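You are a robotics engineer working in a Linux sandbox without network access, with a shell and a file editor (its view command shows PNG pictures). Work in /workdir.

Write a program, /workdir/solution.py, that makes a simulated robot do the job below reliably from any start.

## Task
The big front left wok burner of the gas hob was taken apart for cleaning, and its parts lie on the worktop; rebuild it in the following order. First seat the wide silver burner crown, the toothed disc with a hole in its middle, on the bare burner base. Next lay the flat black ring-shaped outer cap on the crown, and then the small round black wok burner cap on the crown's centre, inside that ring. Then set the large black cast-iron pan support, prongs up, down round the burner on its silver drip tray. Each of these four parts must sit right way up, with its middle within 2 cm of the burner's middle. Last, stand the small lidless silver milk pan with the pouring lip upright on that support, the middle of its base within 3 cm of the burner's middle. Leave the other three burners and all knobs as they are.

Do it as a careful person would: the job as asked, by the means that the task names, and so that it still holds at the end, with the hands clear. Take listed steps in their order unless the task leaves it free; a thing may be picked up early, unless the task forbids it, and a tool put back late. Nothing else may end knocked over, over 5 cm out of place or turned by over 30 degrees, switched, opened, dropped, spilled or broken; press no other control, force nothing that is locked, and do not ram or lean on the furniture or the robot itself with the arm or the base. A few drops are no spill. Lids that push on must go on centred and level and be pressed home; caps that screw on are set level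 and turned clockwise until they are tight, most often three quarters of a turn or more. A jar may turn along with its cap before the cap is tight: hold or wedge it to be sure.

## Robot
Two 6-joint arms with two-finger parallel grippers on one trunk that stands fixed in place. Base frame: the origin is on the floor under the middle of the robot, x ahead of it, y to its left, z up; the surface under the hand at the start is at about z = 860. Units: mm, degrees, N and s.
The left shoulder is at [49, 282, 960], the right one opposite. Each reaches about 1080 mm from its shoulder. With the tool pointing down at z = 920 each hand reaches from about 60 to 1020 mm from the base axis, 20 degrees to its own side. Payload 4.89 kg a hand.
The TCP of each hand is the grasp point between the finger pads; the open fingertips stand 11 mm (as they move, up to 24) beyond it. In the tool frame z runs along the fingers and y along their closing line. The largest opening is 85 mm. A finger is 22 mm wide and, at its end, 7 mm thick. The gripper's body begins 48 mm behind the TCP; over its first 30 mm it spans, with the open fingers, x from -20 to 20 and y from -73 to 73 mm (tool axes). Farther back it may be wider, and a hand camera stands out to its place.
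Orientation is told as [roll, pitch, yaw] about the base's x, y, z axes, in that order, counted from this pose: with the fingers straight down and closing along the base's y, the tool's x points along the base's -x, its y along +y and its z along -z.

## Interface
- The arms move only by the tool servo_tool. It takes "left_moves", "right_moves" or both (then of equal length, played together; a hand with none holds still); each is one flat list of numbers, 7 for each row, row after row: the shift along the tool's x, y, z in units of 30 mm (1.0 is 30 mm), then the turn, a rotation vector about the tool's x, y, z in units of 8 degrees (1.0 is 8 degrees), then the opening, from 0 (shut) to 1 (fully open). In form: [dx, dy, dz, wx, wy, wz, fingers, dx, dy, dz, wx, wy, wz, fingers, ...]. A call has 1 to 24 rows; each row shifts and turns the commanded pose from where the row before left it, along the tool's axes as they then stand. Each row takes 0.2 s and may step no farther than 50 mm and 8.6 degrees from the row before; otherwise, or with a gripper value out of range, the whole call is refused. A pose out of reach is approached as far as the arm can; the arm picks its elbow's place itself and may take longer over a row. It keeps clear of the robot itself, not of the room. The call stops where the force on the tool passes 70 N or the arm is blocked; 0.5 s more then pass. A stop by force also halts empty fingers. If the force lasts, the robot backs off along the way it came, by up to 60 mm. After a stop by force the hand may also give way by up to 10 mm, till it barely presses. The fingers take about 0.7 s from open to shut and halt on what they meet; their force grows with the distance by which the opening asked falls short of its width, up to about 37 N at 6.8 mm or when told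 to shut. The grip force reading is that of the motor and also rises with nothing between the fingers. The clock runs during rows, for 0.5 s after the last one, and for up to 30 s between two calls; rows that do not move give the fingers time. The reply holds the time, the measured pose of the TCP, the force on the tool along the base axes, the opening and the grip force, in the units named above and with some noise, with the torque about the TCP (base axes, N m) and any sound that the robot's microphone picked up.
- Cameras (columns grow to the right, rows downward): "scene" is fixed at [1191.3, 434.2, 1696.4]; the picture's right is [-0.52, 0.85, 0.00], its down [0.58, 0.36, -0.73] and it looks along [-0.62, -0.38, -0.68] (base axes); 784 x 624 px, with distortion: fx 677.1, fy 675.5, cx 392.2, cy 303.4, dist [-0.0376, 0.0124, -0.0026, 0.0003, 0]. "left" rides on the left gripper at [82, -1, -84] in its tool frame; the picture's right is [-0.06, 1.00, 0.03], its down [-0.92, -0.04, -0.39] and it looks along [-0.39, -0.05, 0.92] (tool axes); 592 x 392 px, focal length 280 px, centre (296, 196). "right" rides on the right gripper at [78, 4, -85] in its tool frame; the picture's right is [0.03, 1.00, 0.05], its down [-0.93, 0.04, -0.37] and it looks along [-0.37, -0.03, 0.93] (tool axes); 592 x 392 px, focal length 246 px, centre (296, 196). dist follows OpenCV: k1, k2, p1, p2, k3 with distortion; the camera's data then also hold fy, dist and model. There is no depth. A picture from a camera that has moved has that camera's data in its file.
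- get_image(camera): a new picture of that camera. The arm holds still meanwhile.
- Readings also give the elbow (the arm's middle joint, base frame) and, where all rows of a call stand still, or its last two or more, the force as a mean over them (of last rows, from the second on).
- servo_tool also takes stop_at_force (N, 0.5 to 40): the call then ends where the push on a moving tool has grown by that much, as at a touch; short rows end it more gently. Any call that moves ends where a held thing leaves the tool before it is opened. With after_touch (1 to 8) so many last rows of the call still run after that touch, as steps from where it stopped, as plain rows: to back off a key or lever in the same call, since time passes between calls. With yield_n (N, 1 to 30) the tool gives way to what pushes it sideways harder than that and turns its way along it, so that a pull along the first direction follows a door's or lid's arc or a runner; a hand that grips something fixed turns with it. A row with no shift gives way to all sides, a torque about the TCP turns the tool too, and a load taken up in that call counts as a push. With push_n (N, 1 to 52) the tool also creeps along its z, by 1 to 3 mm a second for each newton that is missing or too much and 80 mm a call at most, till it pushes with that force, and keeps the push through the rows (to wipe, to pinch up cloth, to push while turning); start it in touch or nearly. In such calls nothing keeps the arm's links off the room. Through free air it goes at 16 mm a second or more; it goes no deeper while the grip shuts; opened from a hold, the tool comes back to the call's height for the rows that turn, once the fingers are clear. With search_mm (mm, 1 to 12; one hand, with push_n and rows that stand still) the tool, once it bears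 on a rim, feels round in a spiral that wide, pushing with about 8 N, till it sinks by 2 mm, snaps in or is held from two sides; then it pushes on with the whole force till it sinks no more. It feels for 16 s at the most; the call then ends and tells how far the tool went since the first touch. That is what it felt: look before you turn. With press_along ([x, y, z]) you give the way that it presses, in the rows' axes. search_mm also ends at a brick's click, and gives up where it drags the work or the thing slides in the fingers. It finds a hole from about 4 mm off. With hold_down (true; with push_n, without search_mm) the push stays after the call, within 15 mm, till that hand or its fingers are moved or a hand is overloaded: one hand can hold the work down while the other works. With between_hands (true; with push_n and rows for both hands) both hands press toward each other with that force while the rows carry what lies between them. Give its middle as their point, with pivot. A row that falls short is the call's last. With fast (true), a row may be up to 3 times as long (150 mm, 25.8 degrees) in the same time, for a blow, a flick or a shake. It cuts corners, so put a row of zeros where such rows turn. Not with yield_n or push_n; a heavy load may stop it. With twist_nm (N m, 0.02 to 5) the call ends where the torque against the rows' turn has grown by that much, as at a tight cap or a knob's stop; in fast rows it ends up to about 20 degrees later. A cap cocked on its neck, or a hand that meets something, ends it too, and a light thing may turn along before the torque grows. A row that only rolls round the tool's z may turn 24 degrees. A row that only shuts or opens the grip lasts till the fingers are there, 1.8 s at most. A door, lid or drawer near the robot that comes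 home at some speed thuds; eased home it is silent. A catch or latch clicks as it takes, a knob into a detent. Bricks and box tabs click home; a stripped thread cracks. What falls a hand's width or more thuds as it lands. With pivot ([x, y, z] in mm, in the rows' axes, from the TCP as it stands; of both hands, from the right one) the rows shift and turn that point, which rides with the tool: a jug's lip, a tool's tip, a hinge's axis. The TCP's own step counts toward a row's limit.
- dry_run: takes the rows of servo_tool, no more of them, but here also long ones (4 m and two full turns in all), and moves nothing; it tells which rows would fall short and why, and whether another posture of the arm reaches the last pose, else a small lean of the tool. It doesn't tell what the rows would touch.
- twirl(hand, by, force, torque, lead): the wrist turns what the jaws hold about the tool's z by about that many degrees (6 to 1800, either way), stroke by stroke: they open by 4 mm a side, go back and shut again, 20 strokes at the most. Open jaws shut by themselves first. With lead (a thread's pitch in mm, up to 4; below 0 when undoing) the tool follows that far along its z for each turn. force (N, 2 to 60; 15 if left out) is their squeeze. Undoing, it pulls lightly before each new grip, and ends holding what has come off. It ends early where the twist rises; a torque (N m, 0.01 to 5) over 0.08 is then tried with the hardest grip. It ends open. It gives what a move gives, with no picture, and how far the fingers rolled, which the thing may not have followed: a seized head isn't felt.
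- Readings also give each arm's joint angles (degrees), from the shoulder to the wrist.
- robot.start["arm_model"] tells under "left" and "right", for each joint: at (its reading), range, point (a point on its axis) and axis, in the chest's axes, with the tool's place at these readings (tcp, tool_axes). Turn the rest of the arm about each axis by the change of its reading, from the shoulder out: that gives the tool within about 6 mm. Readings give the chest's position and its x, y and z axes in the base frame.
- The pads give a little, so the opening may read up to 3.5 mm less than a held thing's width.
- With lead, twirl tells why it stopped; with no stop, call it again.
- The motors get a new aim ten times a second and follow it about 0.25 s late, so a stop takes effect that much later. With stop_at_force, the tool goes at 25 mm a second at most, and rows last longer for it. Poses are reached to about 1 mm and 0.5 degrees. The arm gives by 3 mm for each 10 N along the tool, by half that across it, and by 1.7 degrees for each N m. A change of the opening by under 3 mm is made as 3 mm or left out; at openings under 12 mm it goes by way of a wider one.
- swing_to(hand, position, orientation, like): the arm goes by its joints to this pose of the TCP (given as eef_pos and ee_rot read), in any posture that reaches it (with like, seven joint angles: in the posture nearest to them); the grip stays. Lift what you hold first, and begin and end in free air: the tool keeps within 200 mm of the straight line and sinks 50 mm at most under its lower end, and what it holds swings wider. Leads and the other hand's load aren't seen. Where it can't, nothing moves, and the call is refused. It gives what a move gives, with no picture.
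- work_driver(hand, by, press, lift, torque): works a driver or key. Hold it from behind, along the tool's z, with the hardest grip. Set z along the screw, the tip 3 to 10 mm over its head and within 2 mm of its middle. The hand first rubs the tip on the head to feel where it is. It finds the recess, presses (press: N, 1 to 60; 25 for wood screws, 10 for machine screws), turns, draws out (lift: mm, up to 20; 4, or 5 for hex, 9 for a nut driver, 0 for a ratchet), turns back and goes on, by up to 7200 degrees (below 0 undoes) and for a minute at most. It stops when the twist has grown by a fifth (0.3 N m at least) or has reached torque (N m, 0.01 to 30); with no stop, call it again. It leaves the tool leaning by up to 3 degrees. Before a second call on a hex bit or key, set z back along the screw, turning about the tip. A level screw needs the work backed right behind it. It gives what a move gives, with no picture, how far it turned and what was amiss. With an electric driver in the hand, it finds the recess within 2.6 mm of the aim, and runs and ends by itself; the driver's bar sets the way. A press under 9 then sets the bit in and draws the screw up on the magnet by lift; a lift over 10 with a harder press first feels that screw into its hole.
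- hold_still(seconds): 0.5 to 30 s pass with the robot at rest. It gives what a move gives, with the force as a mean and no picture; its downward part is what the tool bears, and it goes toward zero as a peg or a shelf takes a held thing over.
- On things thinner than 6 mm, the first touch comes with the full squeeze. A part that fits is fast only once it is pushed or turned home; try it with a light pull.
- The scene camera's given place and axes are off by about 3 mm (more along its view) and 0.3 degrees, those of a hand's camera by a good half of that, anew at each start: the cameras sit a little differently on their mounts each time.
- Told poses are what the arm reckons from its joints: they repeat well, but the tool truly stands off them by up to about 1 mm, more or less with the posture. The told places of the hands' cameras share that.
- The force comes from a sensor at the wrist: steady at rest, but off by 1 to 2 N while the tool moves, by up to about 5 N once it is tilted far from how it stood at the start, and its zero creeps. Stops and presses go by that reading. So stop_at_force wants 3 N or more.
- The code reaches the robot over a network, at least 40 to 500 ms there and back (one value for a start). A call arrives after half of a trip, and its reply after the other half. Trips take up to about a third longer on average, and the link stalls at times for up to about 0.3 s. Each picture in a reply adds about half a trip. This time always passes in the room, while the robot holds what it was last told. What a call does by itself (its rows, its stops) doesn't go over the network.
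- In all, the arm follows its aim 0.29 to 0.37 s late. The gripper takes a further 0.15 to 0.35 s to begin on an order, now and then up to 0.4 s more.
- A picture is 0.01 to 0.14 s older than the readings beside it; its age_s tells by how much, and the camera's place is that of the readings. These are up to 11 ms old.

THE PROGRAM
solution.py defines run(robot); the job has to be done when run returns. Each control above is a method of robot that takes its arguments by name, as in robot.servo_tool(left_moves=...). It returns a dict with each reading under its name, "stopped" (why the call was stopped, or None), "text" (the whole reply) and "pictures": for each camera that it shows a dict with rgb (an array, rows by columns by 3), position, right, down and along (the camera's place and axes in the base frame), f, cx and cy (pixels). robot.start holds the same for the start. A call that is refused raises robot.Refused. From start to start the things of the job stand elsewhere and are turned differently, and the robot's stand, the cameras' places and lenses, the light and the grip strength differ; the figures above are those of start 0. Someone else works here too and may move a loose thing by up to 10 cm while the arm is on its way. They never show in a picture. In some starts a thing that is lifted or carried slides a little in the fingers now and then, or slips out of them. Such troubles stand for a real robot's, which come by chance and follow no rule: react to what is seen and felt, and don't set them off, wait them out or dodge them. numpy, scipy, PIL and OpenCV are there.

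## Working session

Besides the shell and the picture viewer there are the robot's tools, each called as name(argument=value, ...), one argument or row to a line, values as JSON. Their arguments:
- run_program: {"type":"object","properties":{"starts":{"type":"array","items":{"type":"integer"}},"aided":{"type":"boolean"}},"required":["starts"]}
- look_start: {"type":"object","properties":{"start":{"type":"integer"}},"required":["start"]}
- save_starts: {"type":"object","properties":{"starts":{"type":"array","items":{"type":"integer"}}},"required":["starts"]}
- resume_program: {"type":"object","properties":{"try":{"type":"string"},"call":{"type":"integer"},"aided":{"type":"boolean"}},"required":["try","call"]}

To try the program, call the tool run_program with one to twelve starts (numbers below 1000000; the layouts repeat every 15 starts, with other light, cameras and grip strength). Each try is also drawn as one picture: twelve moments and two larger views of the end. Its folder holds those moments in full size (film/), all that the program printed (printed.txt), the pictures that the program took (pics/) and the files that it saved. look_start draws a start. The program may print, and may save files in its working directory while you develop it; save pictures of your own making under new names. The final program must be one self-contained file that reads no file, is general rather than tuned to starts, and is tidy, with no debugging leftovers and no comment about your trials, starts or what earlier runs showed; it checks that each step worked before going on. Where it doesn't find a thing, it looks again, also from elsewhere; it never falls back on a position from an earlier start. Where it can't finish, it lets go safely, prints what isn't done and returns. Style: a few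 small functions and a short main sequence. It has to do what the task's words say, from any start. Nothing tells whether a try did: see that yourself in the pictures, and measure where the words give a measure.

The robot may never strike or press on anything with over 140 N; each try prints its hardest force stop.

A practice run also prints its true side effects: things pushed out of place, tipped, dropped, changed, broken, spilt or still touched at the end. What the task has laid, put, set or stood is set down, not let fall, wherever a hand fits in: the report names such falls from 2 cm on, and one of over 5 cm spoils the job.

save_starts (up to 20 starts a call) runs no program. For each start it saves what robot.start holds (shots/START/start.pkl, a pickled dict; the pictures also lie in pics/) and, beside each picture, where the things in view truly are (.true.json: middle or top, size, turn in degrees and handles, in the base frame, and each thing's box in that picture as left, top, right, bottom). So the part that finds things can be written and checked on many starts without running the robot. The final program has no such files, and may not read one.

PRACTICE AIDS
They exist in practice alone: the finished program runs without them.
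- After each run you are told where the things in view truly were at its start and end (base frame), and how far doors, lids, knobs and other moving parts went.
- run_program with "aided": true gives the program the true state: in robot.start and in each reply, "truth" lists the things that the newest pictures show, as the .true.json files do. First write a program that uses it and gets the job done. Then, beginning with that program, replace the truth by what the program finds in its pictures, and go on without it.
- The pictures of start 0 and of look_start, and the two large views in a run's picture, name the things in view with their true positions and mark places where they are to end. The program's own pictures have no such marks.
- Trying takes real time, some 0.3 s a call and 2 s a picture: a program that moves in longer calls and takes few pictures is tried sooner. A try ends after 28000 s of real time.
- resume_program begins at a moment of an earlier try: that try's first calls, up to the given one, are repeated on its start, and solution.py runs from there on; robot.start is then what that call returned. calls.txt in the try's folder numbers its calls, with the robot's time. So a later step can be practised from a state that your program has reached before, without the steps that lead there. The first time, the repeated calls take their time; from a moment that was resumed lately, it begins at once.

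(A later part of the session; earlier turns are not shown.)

View /workdir/pics/sc1.png

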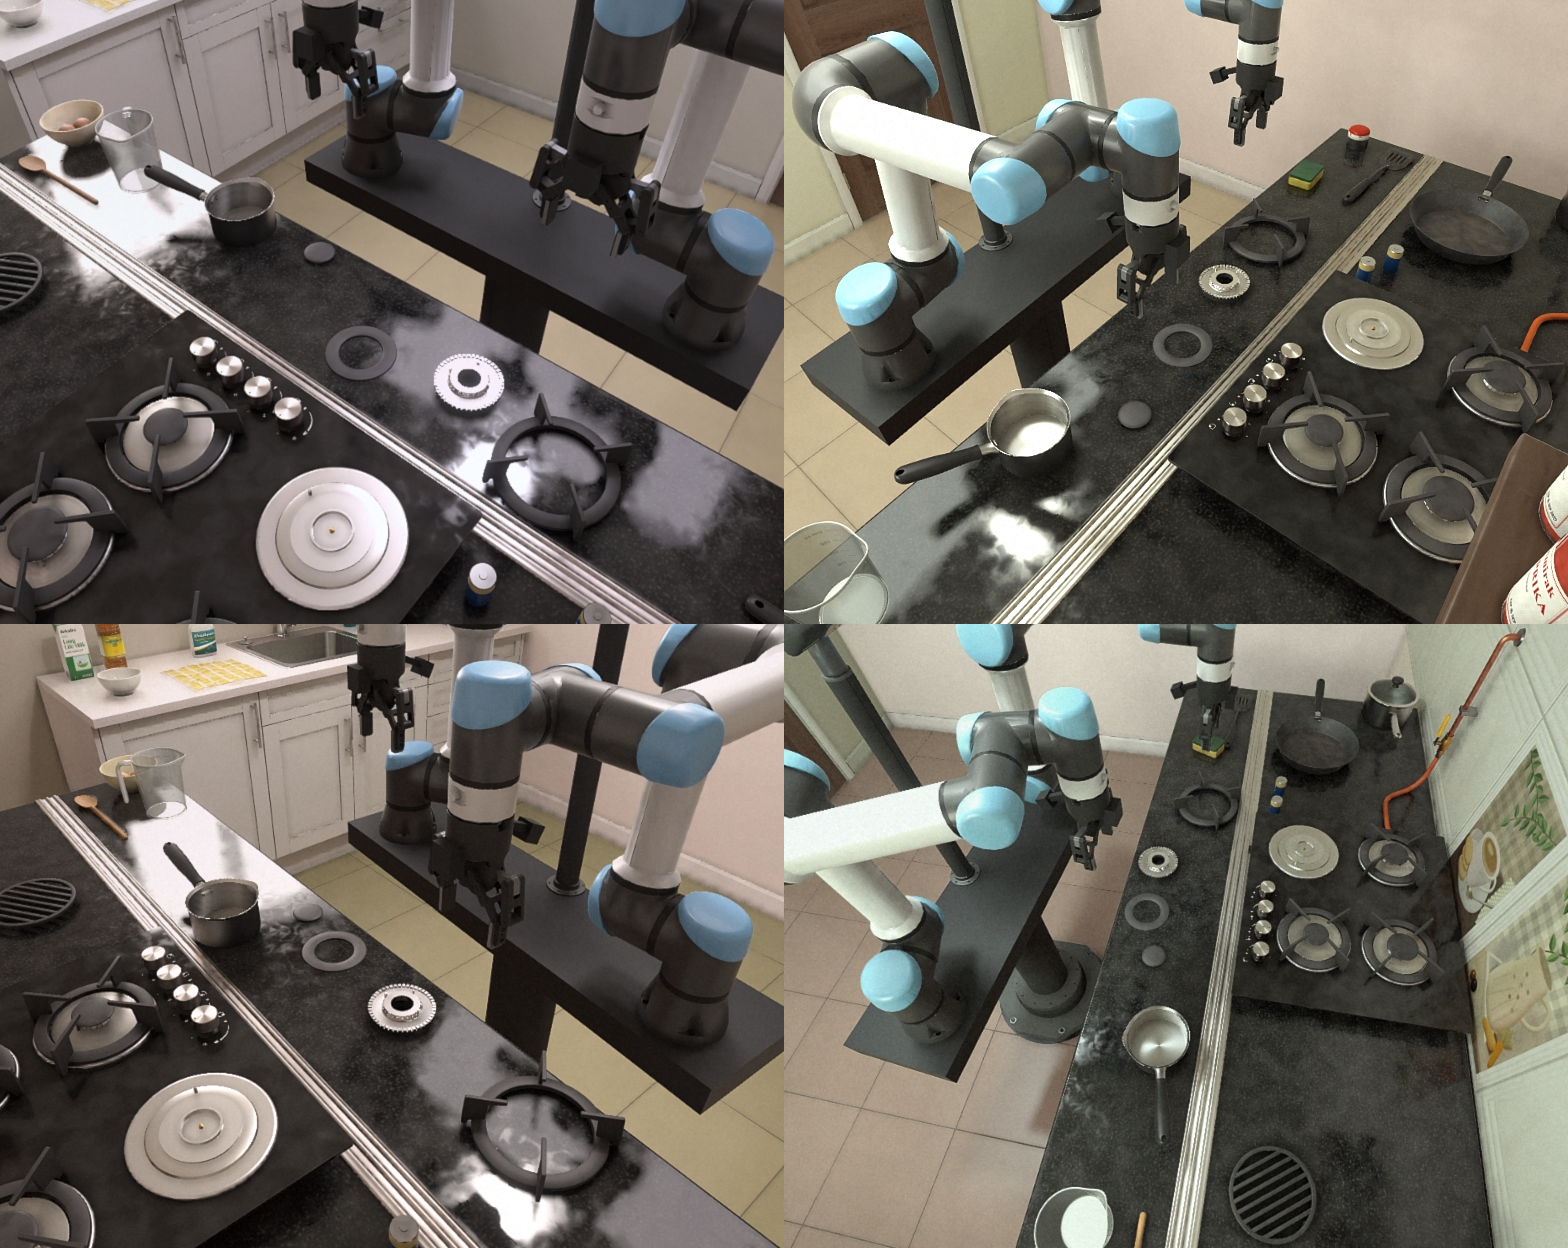

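View /workdir/pics/hc0.png

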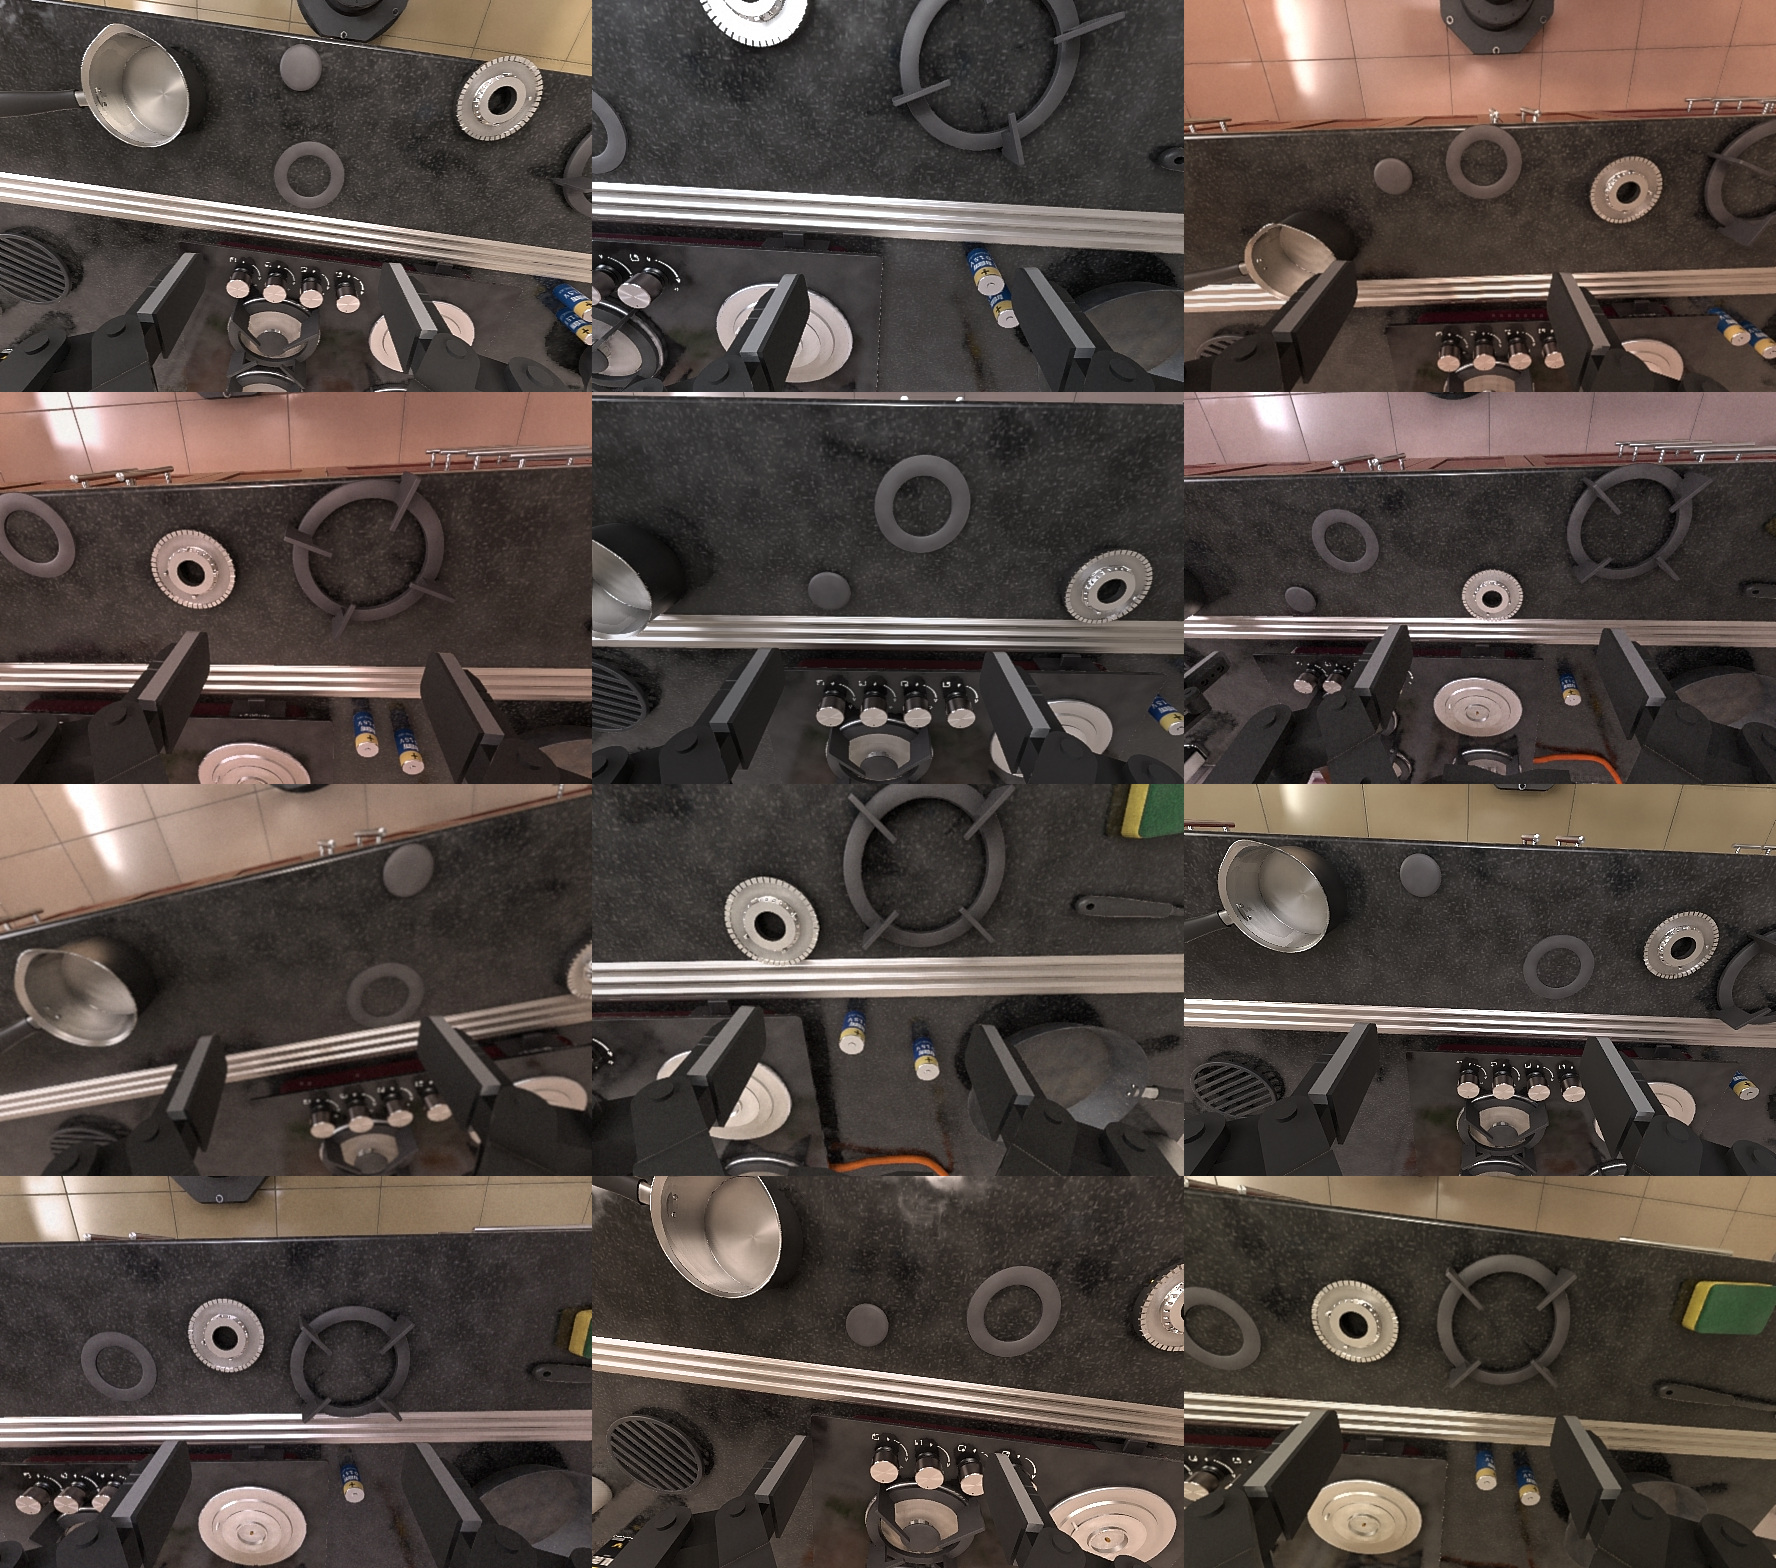

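```bash
cd /workdir; mkdir -p dev; cat > dev/lib0.py <<'E'
import numpy as np, cv2, pickle
from scipy.spatial.transform import Rotation as Rot
DOWN=np.diag([-1.,1.,-1.])
def Rz(a): return Rot.from_euler('z',a,degrees=True).as_matrix()
def Ry(a): return Rot.from_euler('y',a,degrees=True).as_matrix()
def Rx(a): return Rot.from_euler('x',a,degrees=True).as_matrix()
def tool(yaw=0,lean=0):
    return Rz(yaw)@Ry(-lean)@DOWN
class Arm:
    def __init__(s,robot,side,st):
        s.r=robot; s.side=side; s.st=st; s.open=min(1,st['last'][side+'_finger_gap']/85)
    def get(s,k): return s.st['last'][s.side+'_'+k]
    @property
    def p(s): return np.array(s.get('eef_pos'))
    @property
    def R(s): return Rot.from_euler('xyz',s.get('ee_rot'),degrees=True).as_matrix()@DOWN
    def rows(s,p,R,step=40,turn=8):
        p0,R0=s.p,s.R
        w=Rot.from_matrix(R0.T@R).as_rotvec(degrees=True)
        d=np.array(p,float)-p0
        n=int(max(1,np.ceil(np.linalg.norm(d)/step),np.ceil(np.linalg.norm(w)/turn)))
        out=[]
        for i in range(n):
            Ri=R0@Rot.from_rotvec(w*i/n,degrees=True).as_matrix()
            out.append([*(Ri.T@d/n/30),*(w/n/8),s.open])
        return out
    def send(s,rows,**k):
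        for i in range(0,len(rows),24):
            r=s.r.servo_tool(**{s.side+'_moves':[float(v) for row in rows[i:i+24] for v in row]},**k)
            s.st['last']=r
            if r['stopped']: print('STOP',r['stopped']); break
        return r
    def move(s,p,R=None,step=40,open=None,**k):
        if open is not None: s.open=open/85
        return s.send(s.rows(p,s.R if R is None else R,step),**k)
    def grip(s,mm,n=1):
        s.open=mm/85
        return s.send([[0]*6+[s.open]]*n)
    def look(s):
        r=s.r.get_image(camera=s.side)
        return r
    def show(s,tag=''):
        print(tag,'t',s.st['last']['time_s'],s.side,s.get('eef_pos'),s.get('ee_rot'),'F',s.get('ft_force'),'T',s.get('wrist_torque'),'gap',s.get('finger_gap'),s.get('finger_force'))
def things(r): 
    t=r['truth']
    if isinstance(t,dict): t=t['things']
    return {x['name']:x for x in t}
CROWN,RING,CAP,SUP,PAN,BASE='wok burner crown','ring-shaped outer burner cap','wok burner cap','large pan support','milk pan','wok burner base'
def aim(arm,target,dist,yaw,lean):
    R=tool(yaw,lean)
    cam=np.array([80,0,-84.]); al=np.array([-0.2,0,0.98])
    p=np.array(target)-R@(cam+al*dist)
    return p,R
E
cat > dev/e1.py <<'E'
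def run(robot):
    st={'last':robot.start}
    L=Arm(robot,'left',st); Rr=Arm(robot,'right',st)
    T=things(robot.start)
    def view(a,name,dist,yaw,lean):
        t=T[name]; c=t.get('centre',t.get('top'))
        p,R=aim(a,c,dist,yaw,lean)
        print(name,'goal',p.round(1))
        r=a.move(p,R); a.show(name)
        g=a.look()
        return r,g
    r,g=view(Rr,RING,170,0,0)
    print(r['text']); print(list(r.keys()), list(r['pictures'].keys())); print(g['text']); print(list(g.keys()))
    view(Rr,RING,170,0,35)
    Rr.move(Rr.p+[0,0,60])
    view(Rr,CAP,150,0,0)
    view(Rr,CAP,150,0,40)
    Rr.move(Rr.p+[0,0,150],tool())
    view(Rr,PAN,260,0,-10)
    view(Rr,PAN,240,0,35)
    view(L,CROWN,160,0,-10)
    view(L,CROWN,160,0,25)
    view(L,CROWN,170,-30,50)
    L.move(L.p+[0,0,100],tool())
    view(L,SUP,230,0,-10)
    view(L,SUP,230,-28,40)
    L.move(L.p+[0,0,150],tool())
    view(L,BASE,190,-20,10)
    view(L,BASE,170,-20,50)
E
cat dev/lib0.py dev/e1.py > solution.py
```

```text
(no output)
```

run_program(
  starts=[0],
  aided=true,
)

```text
start 0: the program ran to its end; ended at 38 s after 30 calls; force stops 0; side effects: none; picture: runs/002_start0/film.png
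truly, at the start (base frame, mm): wok burner crown middle [454.0, 104.0, 874.0], turned 91.0 degrees; wok burner base top [876.0, 67.0, 930.0], turned -96.0 degrees; ring-shaped outer burner cap middle [581.0, -158.0, 862.0], turned 73.0 degrees; wok burner head top [454.0, 104.0, 880.0], turned 91.0 degrees; wok burner cap middle [418.0, -177.0, 864.0], turned 114.0 degrees; large pan support middle [540.0, 337.0, 888.0], turned -118.0 degrees; wok burner drip tray top [876.0, 67.0, 918.0], turned -96.0 degrees; milk pan middle [462.0, -460.0, 909.0], turned -84.0 degrees; wok burner top [540.0, 337.0, 915.0], turned -117.0 degrees; battery middle [794.0, 347.0, 891.0], turned -68.0 degrees; back right burner knob middle [756.0, -206.0, 939.0], turned to 0.0 degrees (shut 0.0, open 180.0); back left burner knob middle [763.0, -146.0, 939.0], turned to 0.0 degrees (shut 0.0, open 180.0); battery drawer middle [791.0, 88.0, 876.0], slid to 0.0 (shut 0.0, open 82.0); small burner knob middle [750.0, -267.0, 939.0], turned to 0.0 degrees (shut 0.0, open 180.0); back right burner knob top middle [756.0, -206.0, 926.0], slid to -0.0 (shut 0.0, open 3.0); back left burner knob top middle [763.0, -146.0, 926.0], slid to -0.0 (shut 0.0, open 3.0)
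truly, at the end (base frame, mm): wok burner crown middle [454.0, 104.0, 874.0], turned 91.0 degrees; wok burner base top [876.0, 67.0, 930.0], turned -96.0 degrees; ring-shaped outer burner cap middle [581.0, -158.0, 862.0], turned 73.0 degrees; wok burner cap middle [418.0, -177.0, 864.0], turned 114.0 degrees; large pan support middle [540.0, 337.0, 888.0], turned -118.0 degrees; wok burner drip tray top [876.0, 67.0, 918.0], turned -96.0 degrees; milk pan middle [462.0, -460.0, 909.0], turned -84.0 degrees; wok burner top [540.0, 337.0, 915.0], turned -117.0 degrees; battery drawer middle [791.0, 88.0, 876.0], slid to 0.0 (shut 0.0, open 82.0); wok burner knob middle [769.0, -85.0, 939.0], turned to 0.0 degrees (shut 0.0, open 180.0); wok burner knob top middle [769.0, -85.0, 926.0], slid to -0.0 (shut 0.0, open 3.0); back left burner knob middle [763.0, -146.0, 939.0], turned to 0.0 degrees (shut 0.0, open 180.0); back left burner knob top middle [763.0, -146.0, 926.0], slid to -0.0 (shut 0.0, open 3.0); gas hob middle [984.0, -108.0, 899.0], turned -96.0 degrees; burner cap middle [1114.0, 56.0, 943.0], turned -96.0 degrees; pan support middle [1114.0, 56.0, 944.0], turned -99.0 degrees
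truly, parts that move: back right burner knob turns from 0 (shut) to 180 (open) degrees: 0 at the start, 0 to 0 on the way, 0 at the end; back left burner knob turns from 0 (shut) to 180 (open) degrees: 0 at the start, 0 to 0 on the way, 0 at the end; battery drawer slides from 0 (shut) to 82 (open) mm: 0 at the start, 0 to 0 on the way, 0 at the end; small burner knob turns from 0 (shut) to 180 (open) degrees: 0 at the start, 0 to 0 on the way, 0 at the end; back right burner knob top slides from 0 (shut) to 3 (open) mm: -0 at the start, -0 to -0 on the way, -0 at the end; back left burner knob top slides from 0 (shut) to 3 (open) mm: -0 at the start, -0 to -0 on the way, -0 at the end; wok burner knob turns from 0 (shut) to 180 (open) degrees: 0 at the start, 0 to 0 on the way, 0 at the end; wok burner knob top slides from 0 (shut) to 3 (open) mm: -0 at the start, -0 to -0 on the way, -0 at the end
['stopped', 'text', 'time_s', 'left_eef_pos', 'left_ee_rot', 'left_ft_force', 'left_wrist_torque', 'left_finger_gap', 'left_finger_force', 'left_joint angles', 'left_elbow', 'right_eef_pos', 'right_ee_rot', 'right_ft_force', 'right_wrist_torque', 'right_finger_gap', 'right_finger_force', 'right_joint angles', 'right_elbow', "right joints allow a turn about the tool's z of", 'chest position', 'chest axes', 'truth', 'pictures'] []
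taken
['stopped', 'text', 'taken', 'truth', 'pictures']
ring-shaped outer burner cap goal [ 571.3 -158.   956. ]
ring-shaped outer burner cap t 4.0 right [571.2, -158.3, 955.9] [0.0, -35.1, 0.0] F [0.2, -1.4, -1.0] T [0.18, -0.06, 0.11] gap 85.3 0.1
wok burner cap goal [ 468. -177.  927.]
wok burner cap t 7.2 right [468.0, -177.2, 926.9] [0.2, 0.1, 0.1] F [0.4, 0.5, 0.0] T [-0.03, 0.09, 0.0] gap 85.3 0.0
wok burner cap goal [ 415.8 -177.   944.4]
wok burner cap t 9.2 right [415.6, -176.7, 944.4] [-0.3, -40.0, 0.3] F [0.8, -1.6, -1.2] T [0.2, -0.03, 0.15] gap 85.3 0.1
milk pan goal [ 519.2 -460.  1072.3]
milk pan t 13.7 right [519.6, -460.1, 1071.4] [0.0, 10.5, -0.2] F [0.8, 0.0, -0.1] T [0.0, 0.14, -0.02] gap 85.3 0.1
milk pan goal [ 401.5 -460.  1051.2]
milk pan t 15.9 right [401.8, -460.0, 1050.9] [0.0, -35.3, 0.0] F [1.0, -1.5, -0.9] T [0.19, 0.03, 0.12] gap 85.3 0.0
wok burner crown goal [513.9 104.  937.4]
wok burner crown t 18.2 left [513.9, 103.9, 937.4] [0.2, 9.9, 0.1] F [0.5, 1.0, 0.8] T [-0.13, 0.04, 0.04] gap 85.3 0.1
wok burner crown goal [466.7 104.  960.3]
wok burner crown t 20.1 left [466.7, 104.0, 960.7] [-0.1, -24.7, 0.1] F [0.1, -0.8, -0.3] T [0.08, -0.04, 0.03] gap 85.3 0.1
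wok burner crown goal [424.8 120.9 962.3]
wok burner crown t 22.1 left [424.8, 121.0, 962.3] [-0.1, -50.3, -30.0] F [-1.5, 0.8, 0.4] T [-0.12, -0.19, -0.01] gap 85.3 0.1
large pan support goal [ 598.   337.  1021.3]
large pan support t 27.0 left [599.8, 336.1, 1020.4] [-0.1, 10.0, -0.2] F [0.3, 1.3, 0.9] T [-0.17, 0.01, 0.05] gap 85.3 0.1
large pan support goal [ 482.7  367.4 1018.2]
large pan support t 29.5 left [482.3, 367.0, 1019.4] [0.1, -39.9, -28.3] F [-0.6, 0.2, 0.5] T [-0.03, -0.1, -0.01] gap 85.3 0.0
wok burner base goal [ 898.2   58.9 1037.9]
wok burner base t 35.4 left [896.2, 57.7, 1039.2] [-0.2, -10.2, -19.9] F [0.1, -0.1, 1.0] T [-0.01, 0.02, 0.01] gap 85.3 0.2
wok burner base goal [ 844.3   78.5 1018.3]
wok burner base t 37.5 left [845.4, 79.2, 1017.9] [-0.2, -49.9, -20.0] F [-0.4, 0.3, 1.0] T [-0.07, -0.04, -0.06] gap 85.3 0.0
```

```bash
cd /workdir; ls runs/002_start0 runs/002_start0/pics; head -30 runs/002_start0/printed.txt; cat > dev/mont.py <<'E'
import sys,glob
from PIL import Image,ImageDraw
def mont(files,out,cols=3,scale=1.0):
    ims=[Image.open(f).convert('RGB') for f in files]
    w=int(max(i.width for i in ims)*scale);h=int(max(i.height for i in ims)*scale)
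    W=Image.new('RGB',(w*cols,h*((len(ims)+cols-1)//cols)))
    for n,(i,f) in enumerate(zip(ims,files)):
        i=i.resize((int(i.width*scale),int(i.height*scale)),Image.LANCZOS)
        ImageDraw.Draw(i).text((3,3),'/'.join(f.split('/')[-3:]),fill=(255,255,0))
        W.paste(i,(w*(n%cols),h*(n//cols)))
    W.save(out)
if __name__=='__main__':
    mont(sys.argv[4:],sys.argv[1],int(sys.argv[2]),float(sys.argv[3]))
E
python3 dev/mont.py pics/m.png 3 1 runs/002_start0/pics/0{0[1-9],[1-9]?}_*.png
```

```text
runs/002_start0:
calls.txt
film
film.png
pics
printed.txt
solution.py

runs/002_start0/pics:
000_left.json
000_left.png
000_right.json
000_right.png
000_scene.json
000_scene.png
002_right.json
002_right.png
004_right.json
004_right.png
008_right.json
008_right.png
010_right.json
010_right.png
014_right.json
014_right.png
016_right.json
016_right.png
019_left.json
019_left.png
021_left.json
021_left.png
023_left.json
023_left.png
027_left.json
027_left.png
029_left.json
029_left.png
033_left.json
033_left.png
036_left.json
036_left.png
ring-shaped outer burner cap goal [ 627.  -158.   944.6]
ring-shaped outer burner cap t 2.1 right [626.9, -158.0, 944.8] [0.0, 0.1, 0.0] F [0.6, 0.4, 0.4] T [-0.04, 0.1, 0.01] gap 85.3 0.1
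time_s: 2.1
left_eef_pos: [626.2, 242.7, 1120.5]
left_ee_rot: [0.0, 0.0, 0.1]
left_ft_force: [0.0, -0.4, 0.9]
left_wrist_torque: [0.06, -0.01, 0.02]
left_finger_gap: 85.3
left_finger_force: 0.1
left_joint angles: [4.3, 11.7, 0.0, 80.3, 92.0, 90.0, 4.4]
left_elbow: [146.0, 405.8, 1375.9]
right_eef_pos: [626.9, -158.0, 944.8]
right_ee_rot: [0.0, 0.1, 0.0]
right_ft_force: [0.6, 0.4, 0.4]
right_wrist_torque: [-0.04, 0.1, 0.01]
right_finger_gap: 85.3
right_finger_force: 0.1
right_joint angles: [12.4, 21.6, 0.0, 93.9, 115.3, 90.0, 12.4]
right_elbow: [210.8, -380.1, 1355.1]
right joints allow a turn about the tool's z of: [160.0, -180.0]
chest position: [0.0, 0.0, 960.1]
chest axes: [[1.0, 0.0001, 0.0], [-0.0001, 1.0, 0.0], [0.0, 0.0, 1.0]]
['stopped', 'text', 'time_s', 'left_eef_pos', 'left_ee_rot', 'left_ft_force', 'left_wrist_torque', 'left_finger_gap', 'left_finger_force', 'left_joint angles', 'left_elbow', 'right_eef_pos', 'right_ee_rot', 'right_ft_force', 'right_wrist_torque', 'right_finger_gap', 'right_finger_force', 'right_joint angles', 'right_elbow', "right joints allow a turn about the tool's z of", 'chest position', 'chest axes', 'truth', 'pictures'] []
taken
['stopped', 'text', 'taken', 'truth', 'pictures']
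ring-shaped outer burner cap goal [ 571.3 -158.   956. ]
ring-shaped outer burner cap t 4.0 right [571.2, -158.3, 955.9] [0.0, -35.1, 0.0] F [0.2, -1.4, -1.0] T [0.18, -0.06, 0.11] gap 85.3 0.1
wok burner cap goal [ 468. -177.  927.]
wok burner cap t 7.2 right [468.0, -177.2, 926.9] [0.2, 0.1, 0.1] F [0.4, 0.5, 0.0] T [-0.03, 0.09, 0.0] gap 85.3 0.0
wok burner cap goal [ 415.8 -177.   944.4]
```

View /workdir/pics/m.png

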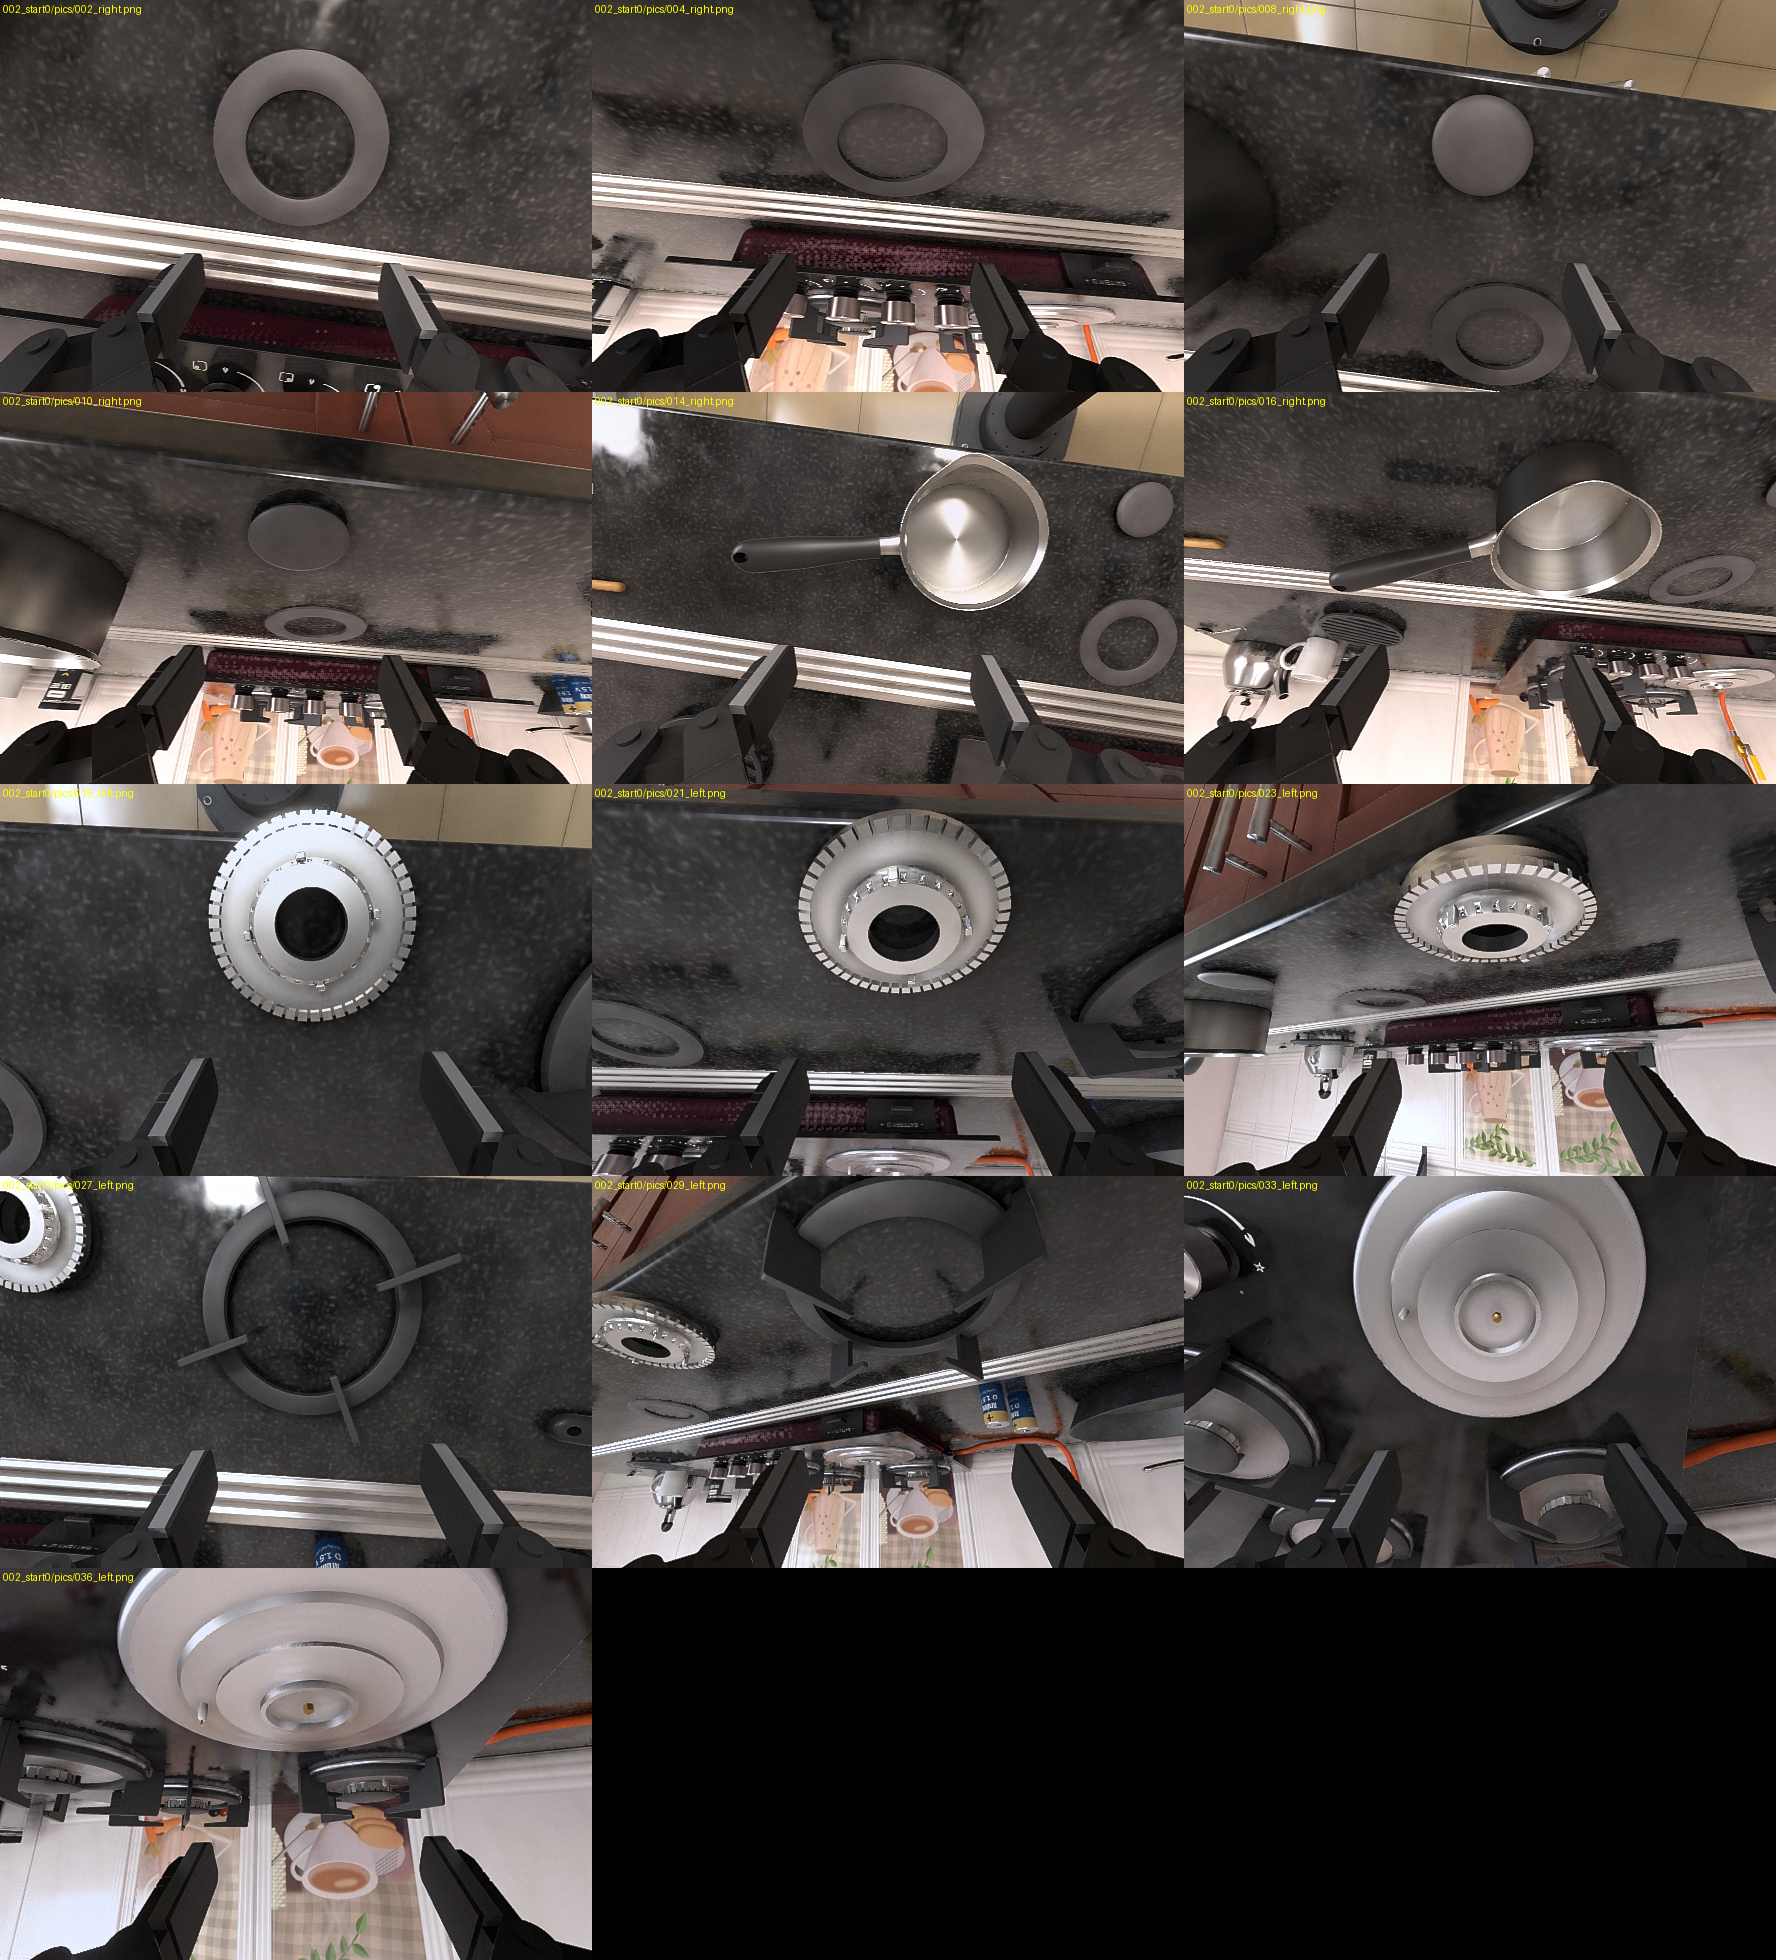

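```bash
cd /workdir; cat > dev/vis.py <<'E'
import json,numpy as np,cv2
from PIL import Image
def load(f):
    d=json.load(open(f[:-4]+'.json')); d={k:(np.array(v) if isinstance(v,list) else v) for k,v in d.items()}
    d['rgb']=np.array(Image.open(f).convert('RGB')); return d
def proj(c,P):
    d=np.asarray(P,float)-c['position']; z=d@c['along']; x=d@c['right']/z; y=d@c['down']/z
    if 'dist' in c:
        k1,k2,p1,p2,k3=c['dist']; r=x*x+y*y; g=1+k1*r+k2*r*r+k3*r**3
        x,y=x*g+2*p1*x*y+p2*(r+2*x*x),y*g+p1*(r+2*y*y)+2*p2*x*y
    return np.stack([c['cx']+c['f']*x,c['cy']+c.get('fy',c['f'])*y],-1)-0.5
def rect(c,o,u,v,hw,hh,s=4,grid=10):
    a,b=np.meshgrid(np.arange(-hw*s,hw*s+1)/s,np.arange(-hh*s,hh*s+1)/s)
    P=np.array(o,float)+a[...,None]*np.array(u,float)+b[...,None]*np.array(v,float)
    m=proj(c,P).astype(np.float32)
    im=cv2.remap(c['rgb'],m[...,0],m[...,1],cv2.INTER_CUBIC)
    if grid:
        g=(np.abs(a%grid)<1e-6)&(np.abs(b%grid)<1e-6)
        g=cv2.dilate(g.astype(np.uint8),np.ones((2,2)))>0
        im[g]=(255,0,0)
        cv2.drawMarker(im,(int(hw*s),int(hh*s)),(0,255,0),0,10)
    return im
def gam(im,g=0.6): return (255*(im/255.)**g).astype(np.uint8)
def save(ims,f,cols=3):
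    h=max(i.shape[0] for i in ims);w=max(i.shape[1] for i in ims)
    W=np.zeros((h*((len(ims)+cols-1)//cols),w*cols,3),np.uint8)
    for n,i in enumerate(ims):
        if i.ndim==2: i=np.dstack([i]*3)
        W[h*(n//cols):h*(n//cols)+i.shape[0],w*(n%cols):w*(n%cols)+i.shape[1]]=i
    Image.fromarray(W).save(f)
E
cat > /tmp/a.py <<'E'
import sys; sys.path.insert(0,'dev')
from vis import *
D='runs/002_start0/pics/'
X,Y,Z=np.eye(3)
L=lambda n: load(D+n+'.png')
ims=[rect(L('019_left'),[454,104,888],Y,X,70,70),rect(L('019_left'),[454,104,880],Y,X,70,70),gam(rect(L('002_right'),[581,-158,864],Y,X,70,70))]
u=np.array([np.sin(np.radians(30)),np.cos(np.radians(30)),0])
ims+=[rect(L('023_left'),[454,104,860],-u,-Z,70,70),rect(L('033_left'),[876,67,930],Y,X,70,70)]
u=np.array([np.sin(np.radians(20)),np.cos(np.radians(20)),0])
ims+=[rect(L('036_left'),[876,67,930],-u,-Z,70,70)]
save(ims,'pics/m.png')
E
python3 /tmp/a.py
```

```text
(no output)
```

View /workdir/pics/m.png

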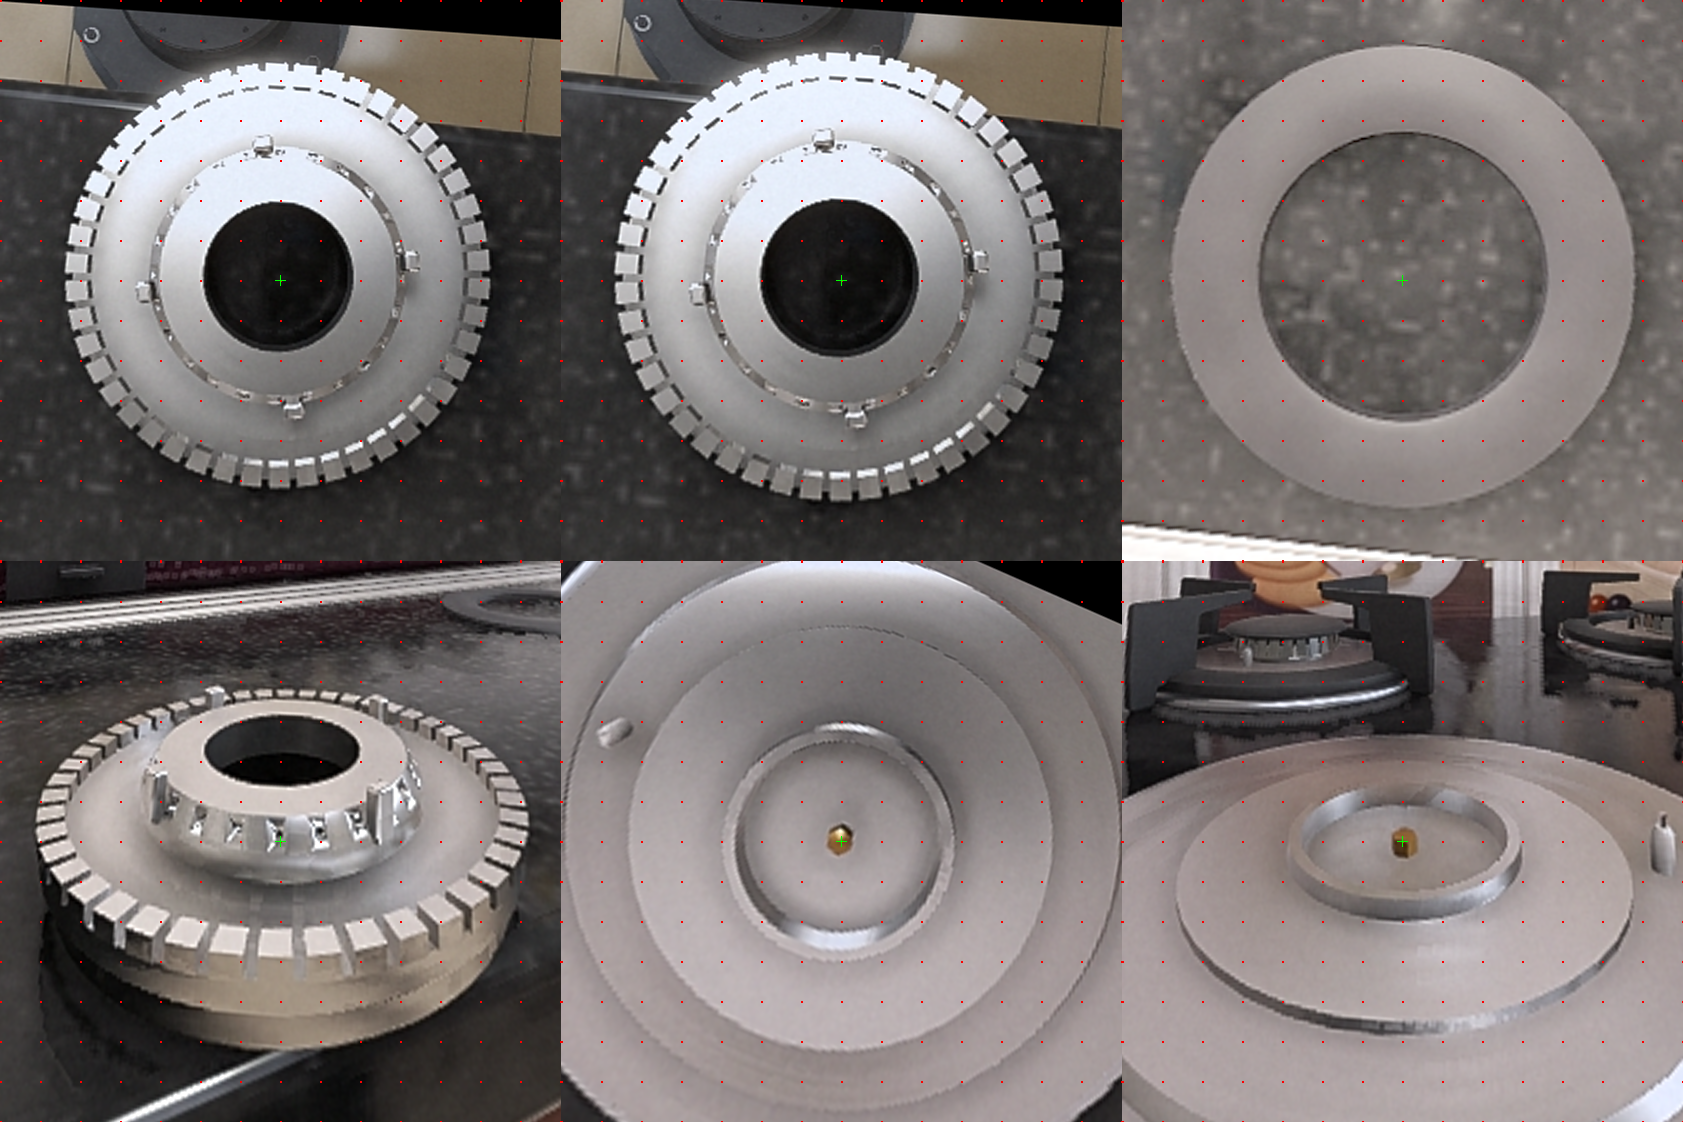

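```bash
cd /workdir; cat > /tmp/a.py <<'E'
import sys; sys.path.insert(0,'dev')
from vis import *
D='runs/002_start0/pics/'
X,Y,Z=np.eye(3)
L=lambda n: load(D+n+'.png')
def dirv(a): return np.array([np.cos(np.radians(a)),np.sin(np.radians(a)),0])
ims=[gam(rect(L('027_left'),[540,337,915],Y,X,110,110,2.5),.5),gam(rect(L('027_left'),[540,337,875],Y,X,110,110,2.5),.5),
 gam(rect(L('029_left'),[540,337,860],-dirv(107),-Z,110,110,2.5),.5),
 gam(rect(L('014_right'),[462,-460,940],dirv(96),dirv(6),160,90,1.7,0),.6),
 gam(rect(L('016_right'),[462+4,-460,860],-dirv(96),-Z,160,130,1.7,0),.6),
 gam(cv2.resize(L('029_left')['rgb'][::-1,::-1][150:392,110:440],None,fx=1.66,fy=1.66,interpolation=cv2.INTER_CUBIC),.5)]
save(ims,'pics/m.png')
ims=[gam(rect(L('014_right'),[462,-460,940],dirv(96),dirv(6),160,90,4),.6),
 gam(rect(L('016_right'),[462+4,-460,920],-dirv(96),-Z,160,70,4),.6)]
save(ims,'pics/m2.png',1)
E
python3 /tmp/a.py
```

```text
(no output)
```

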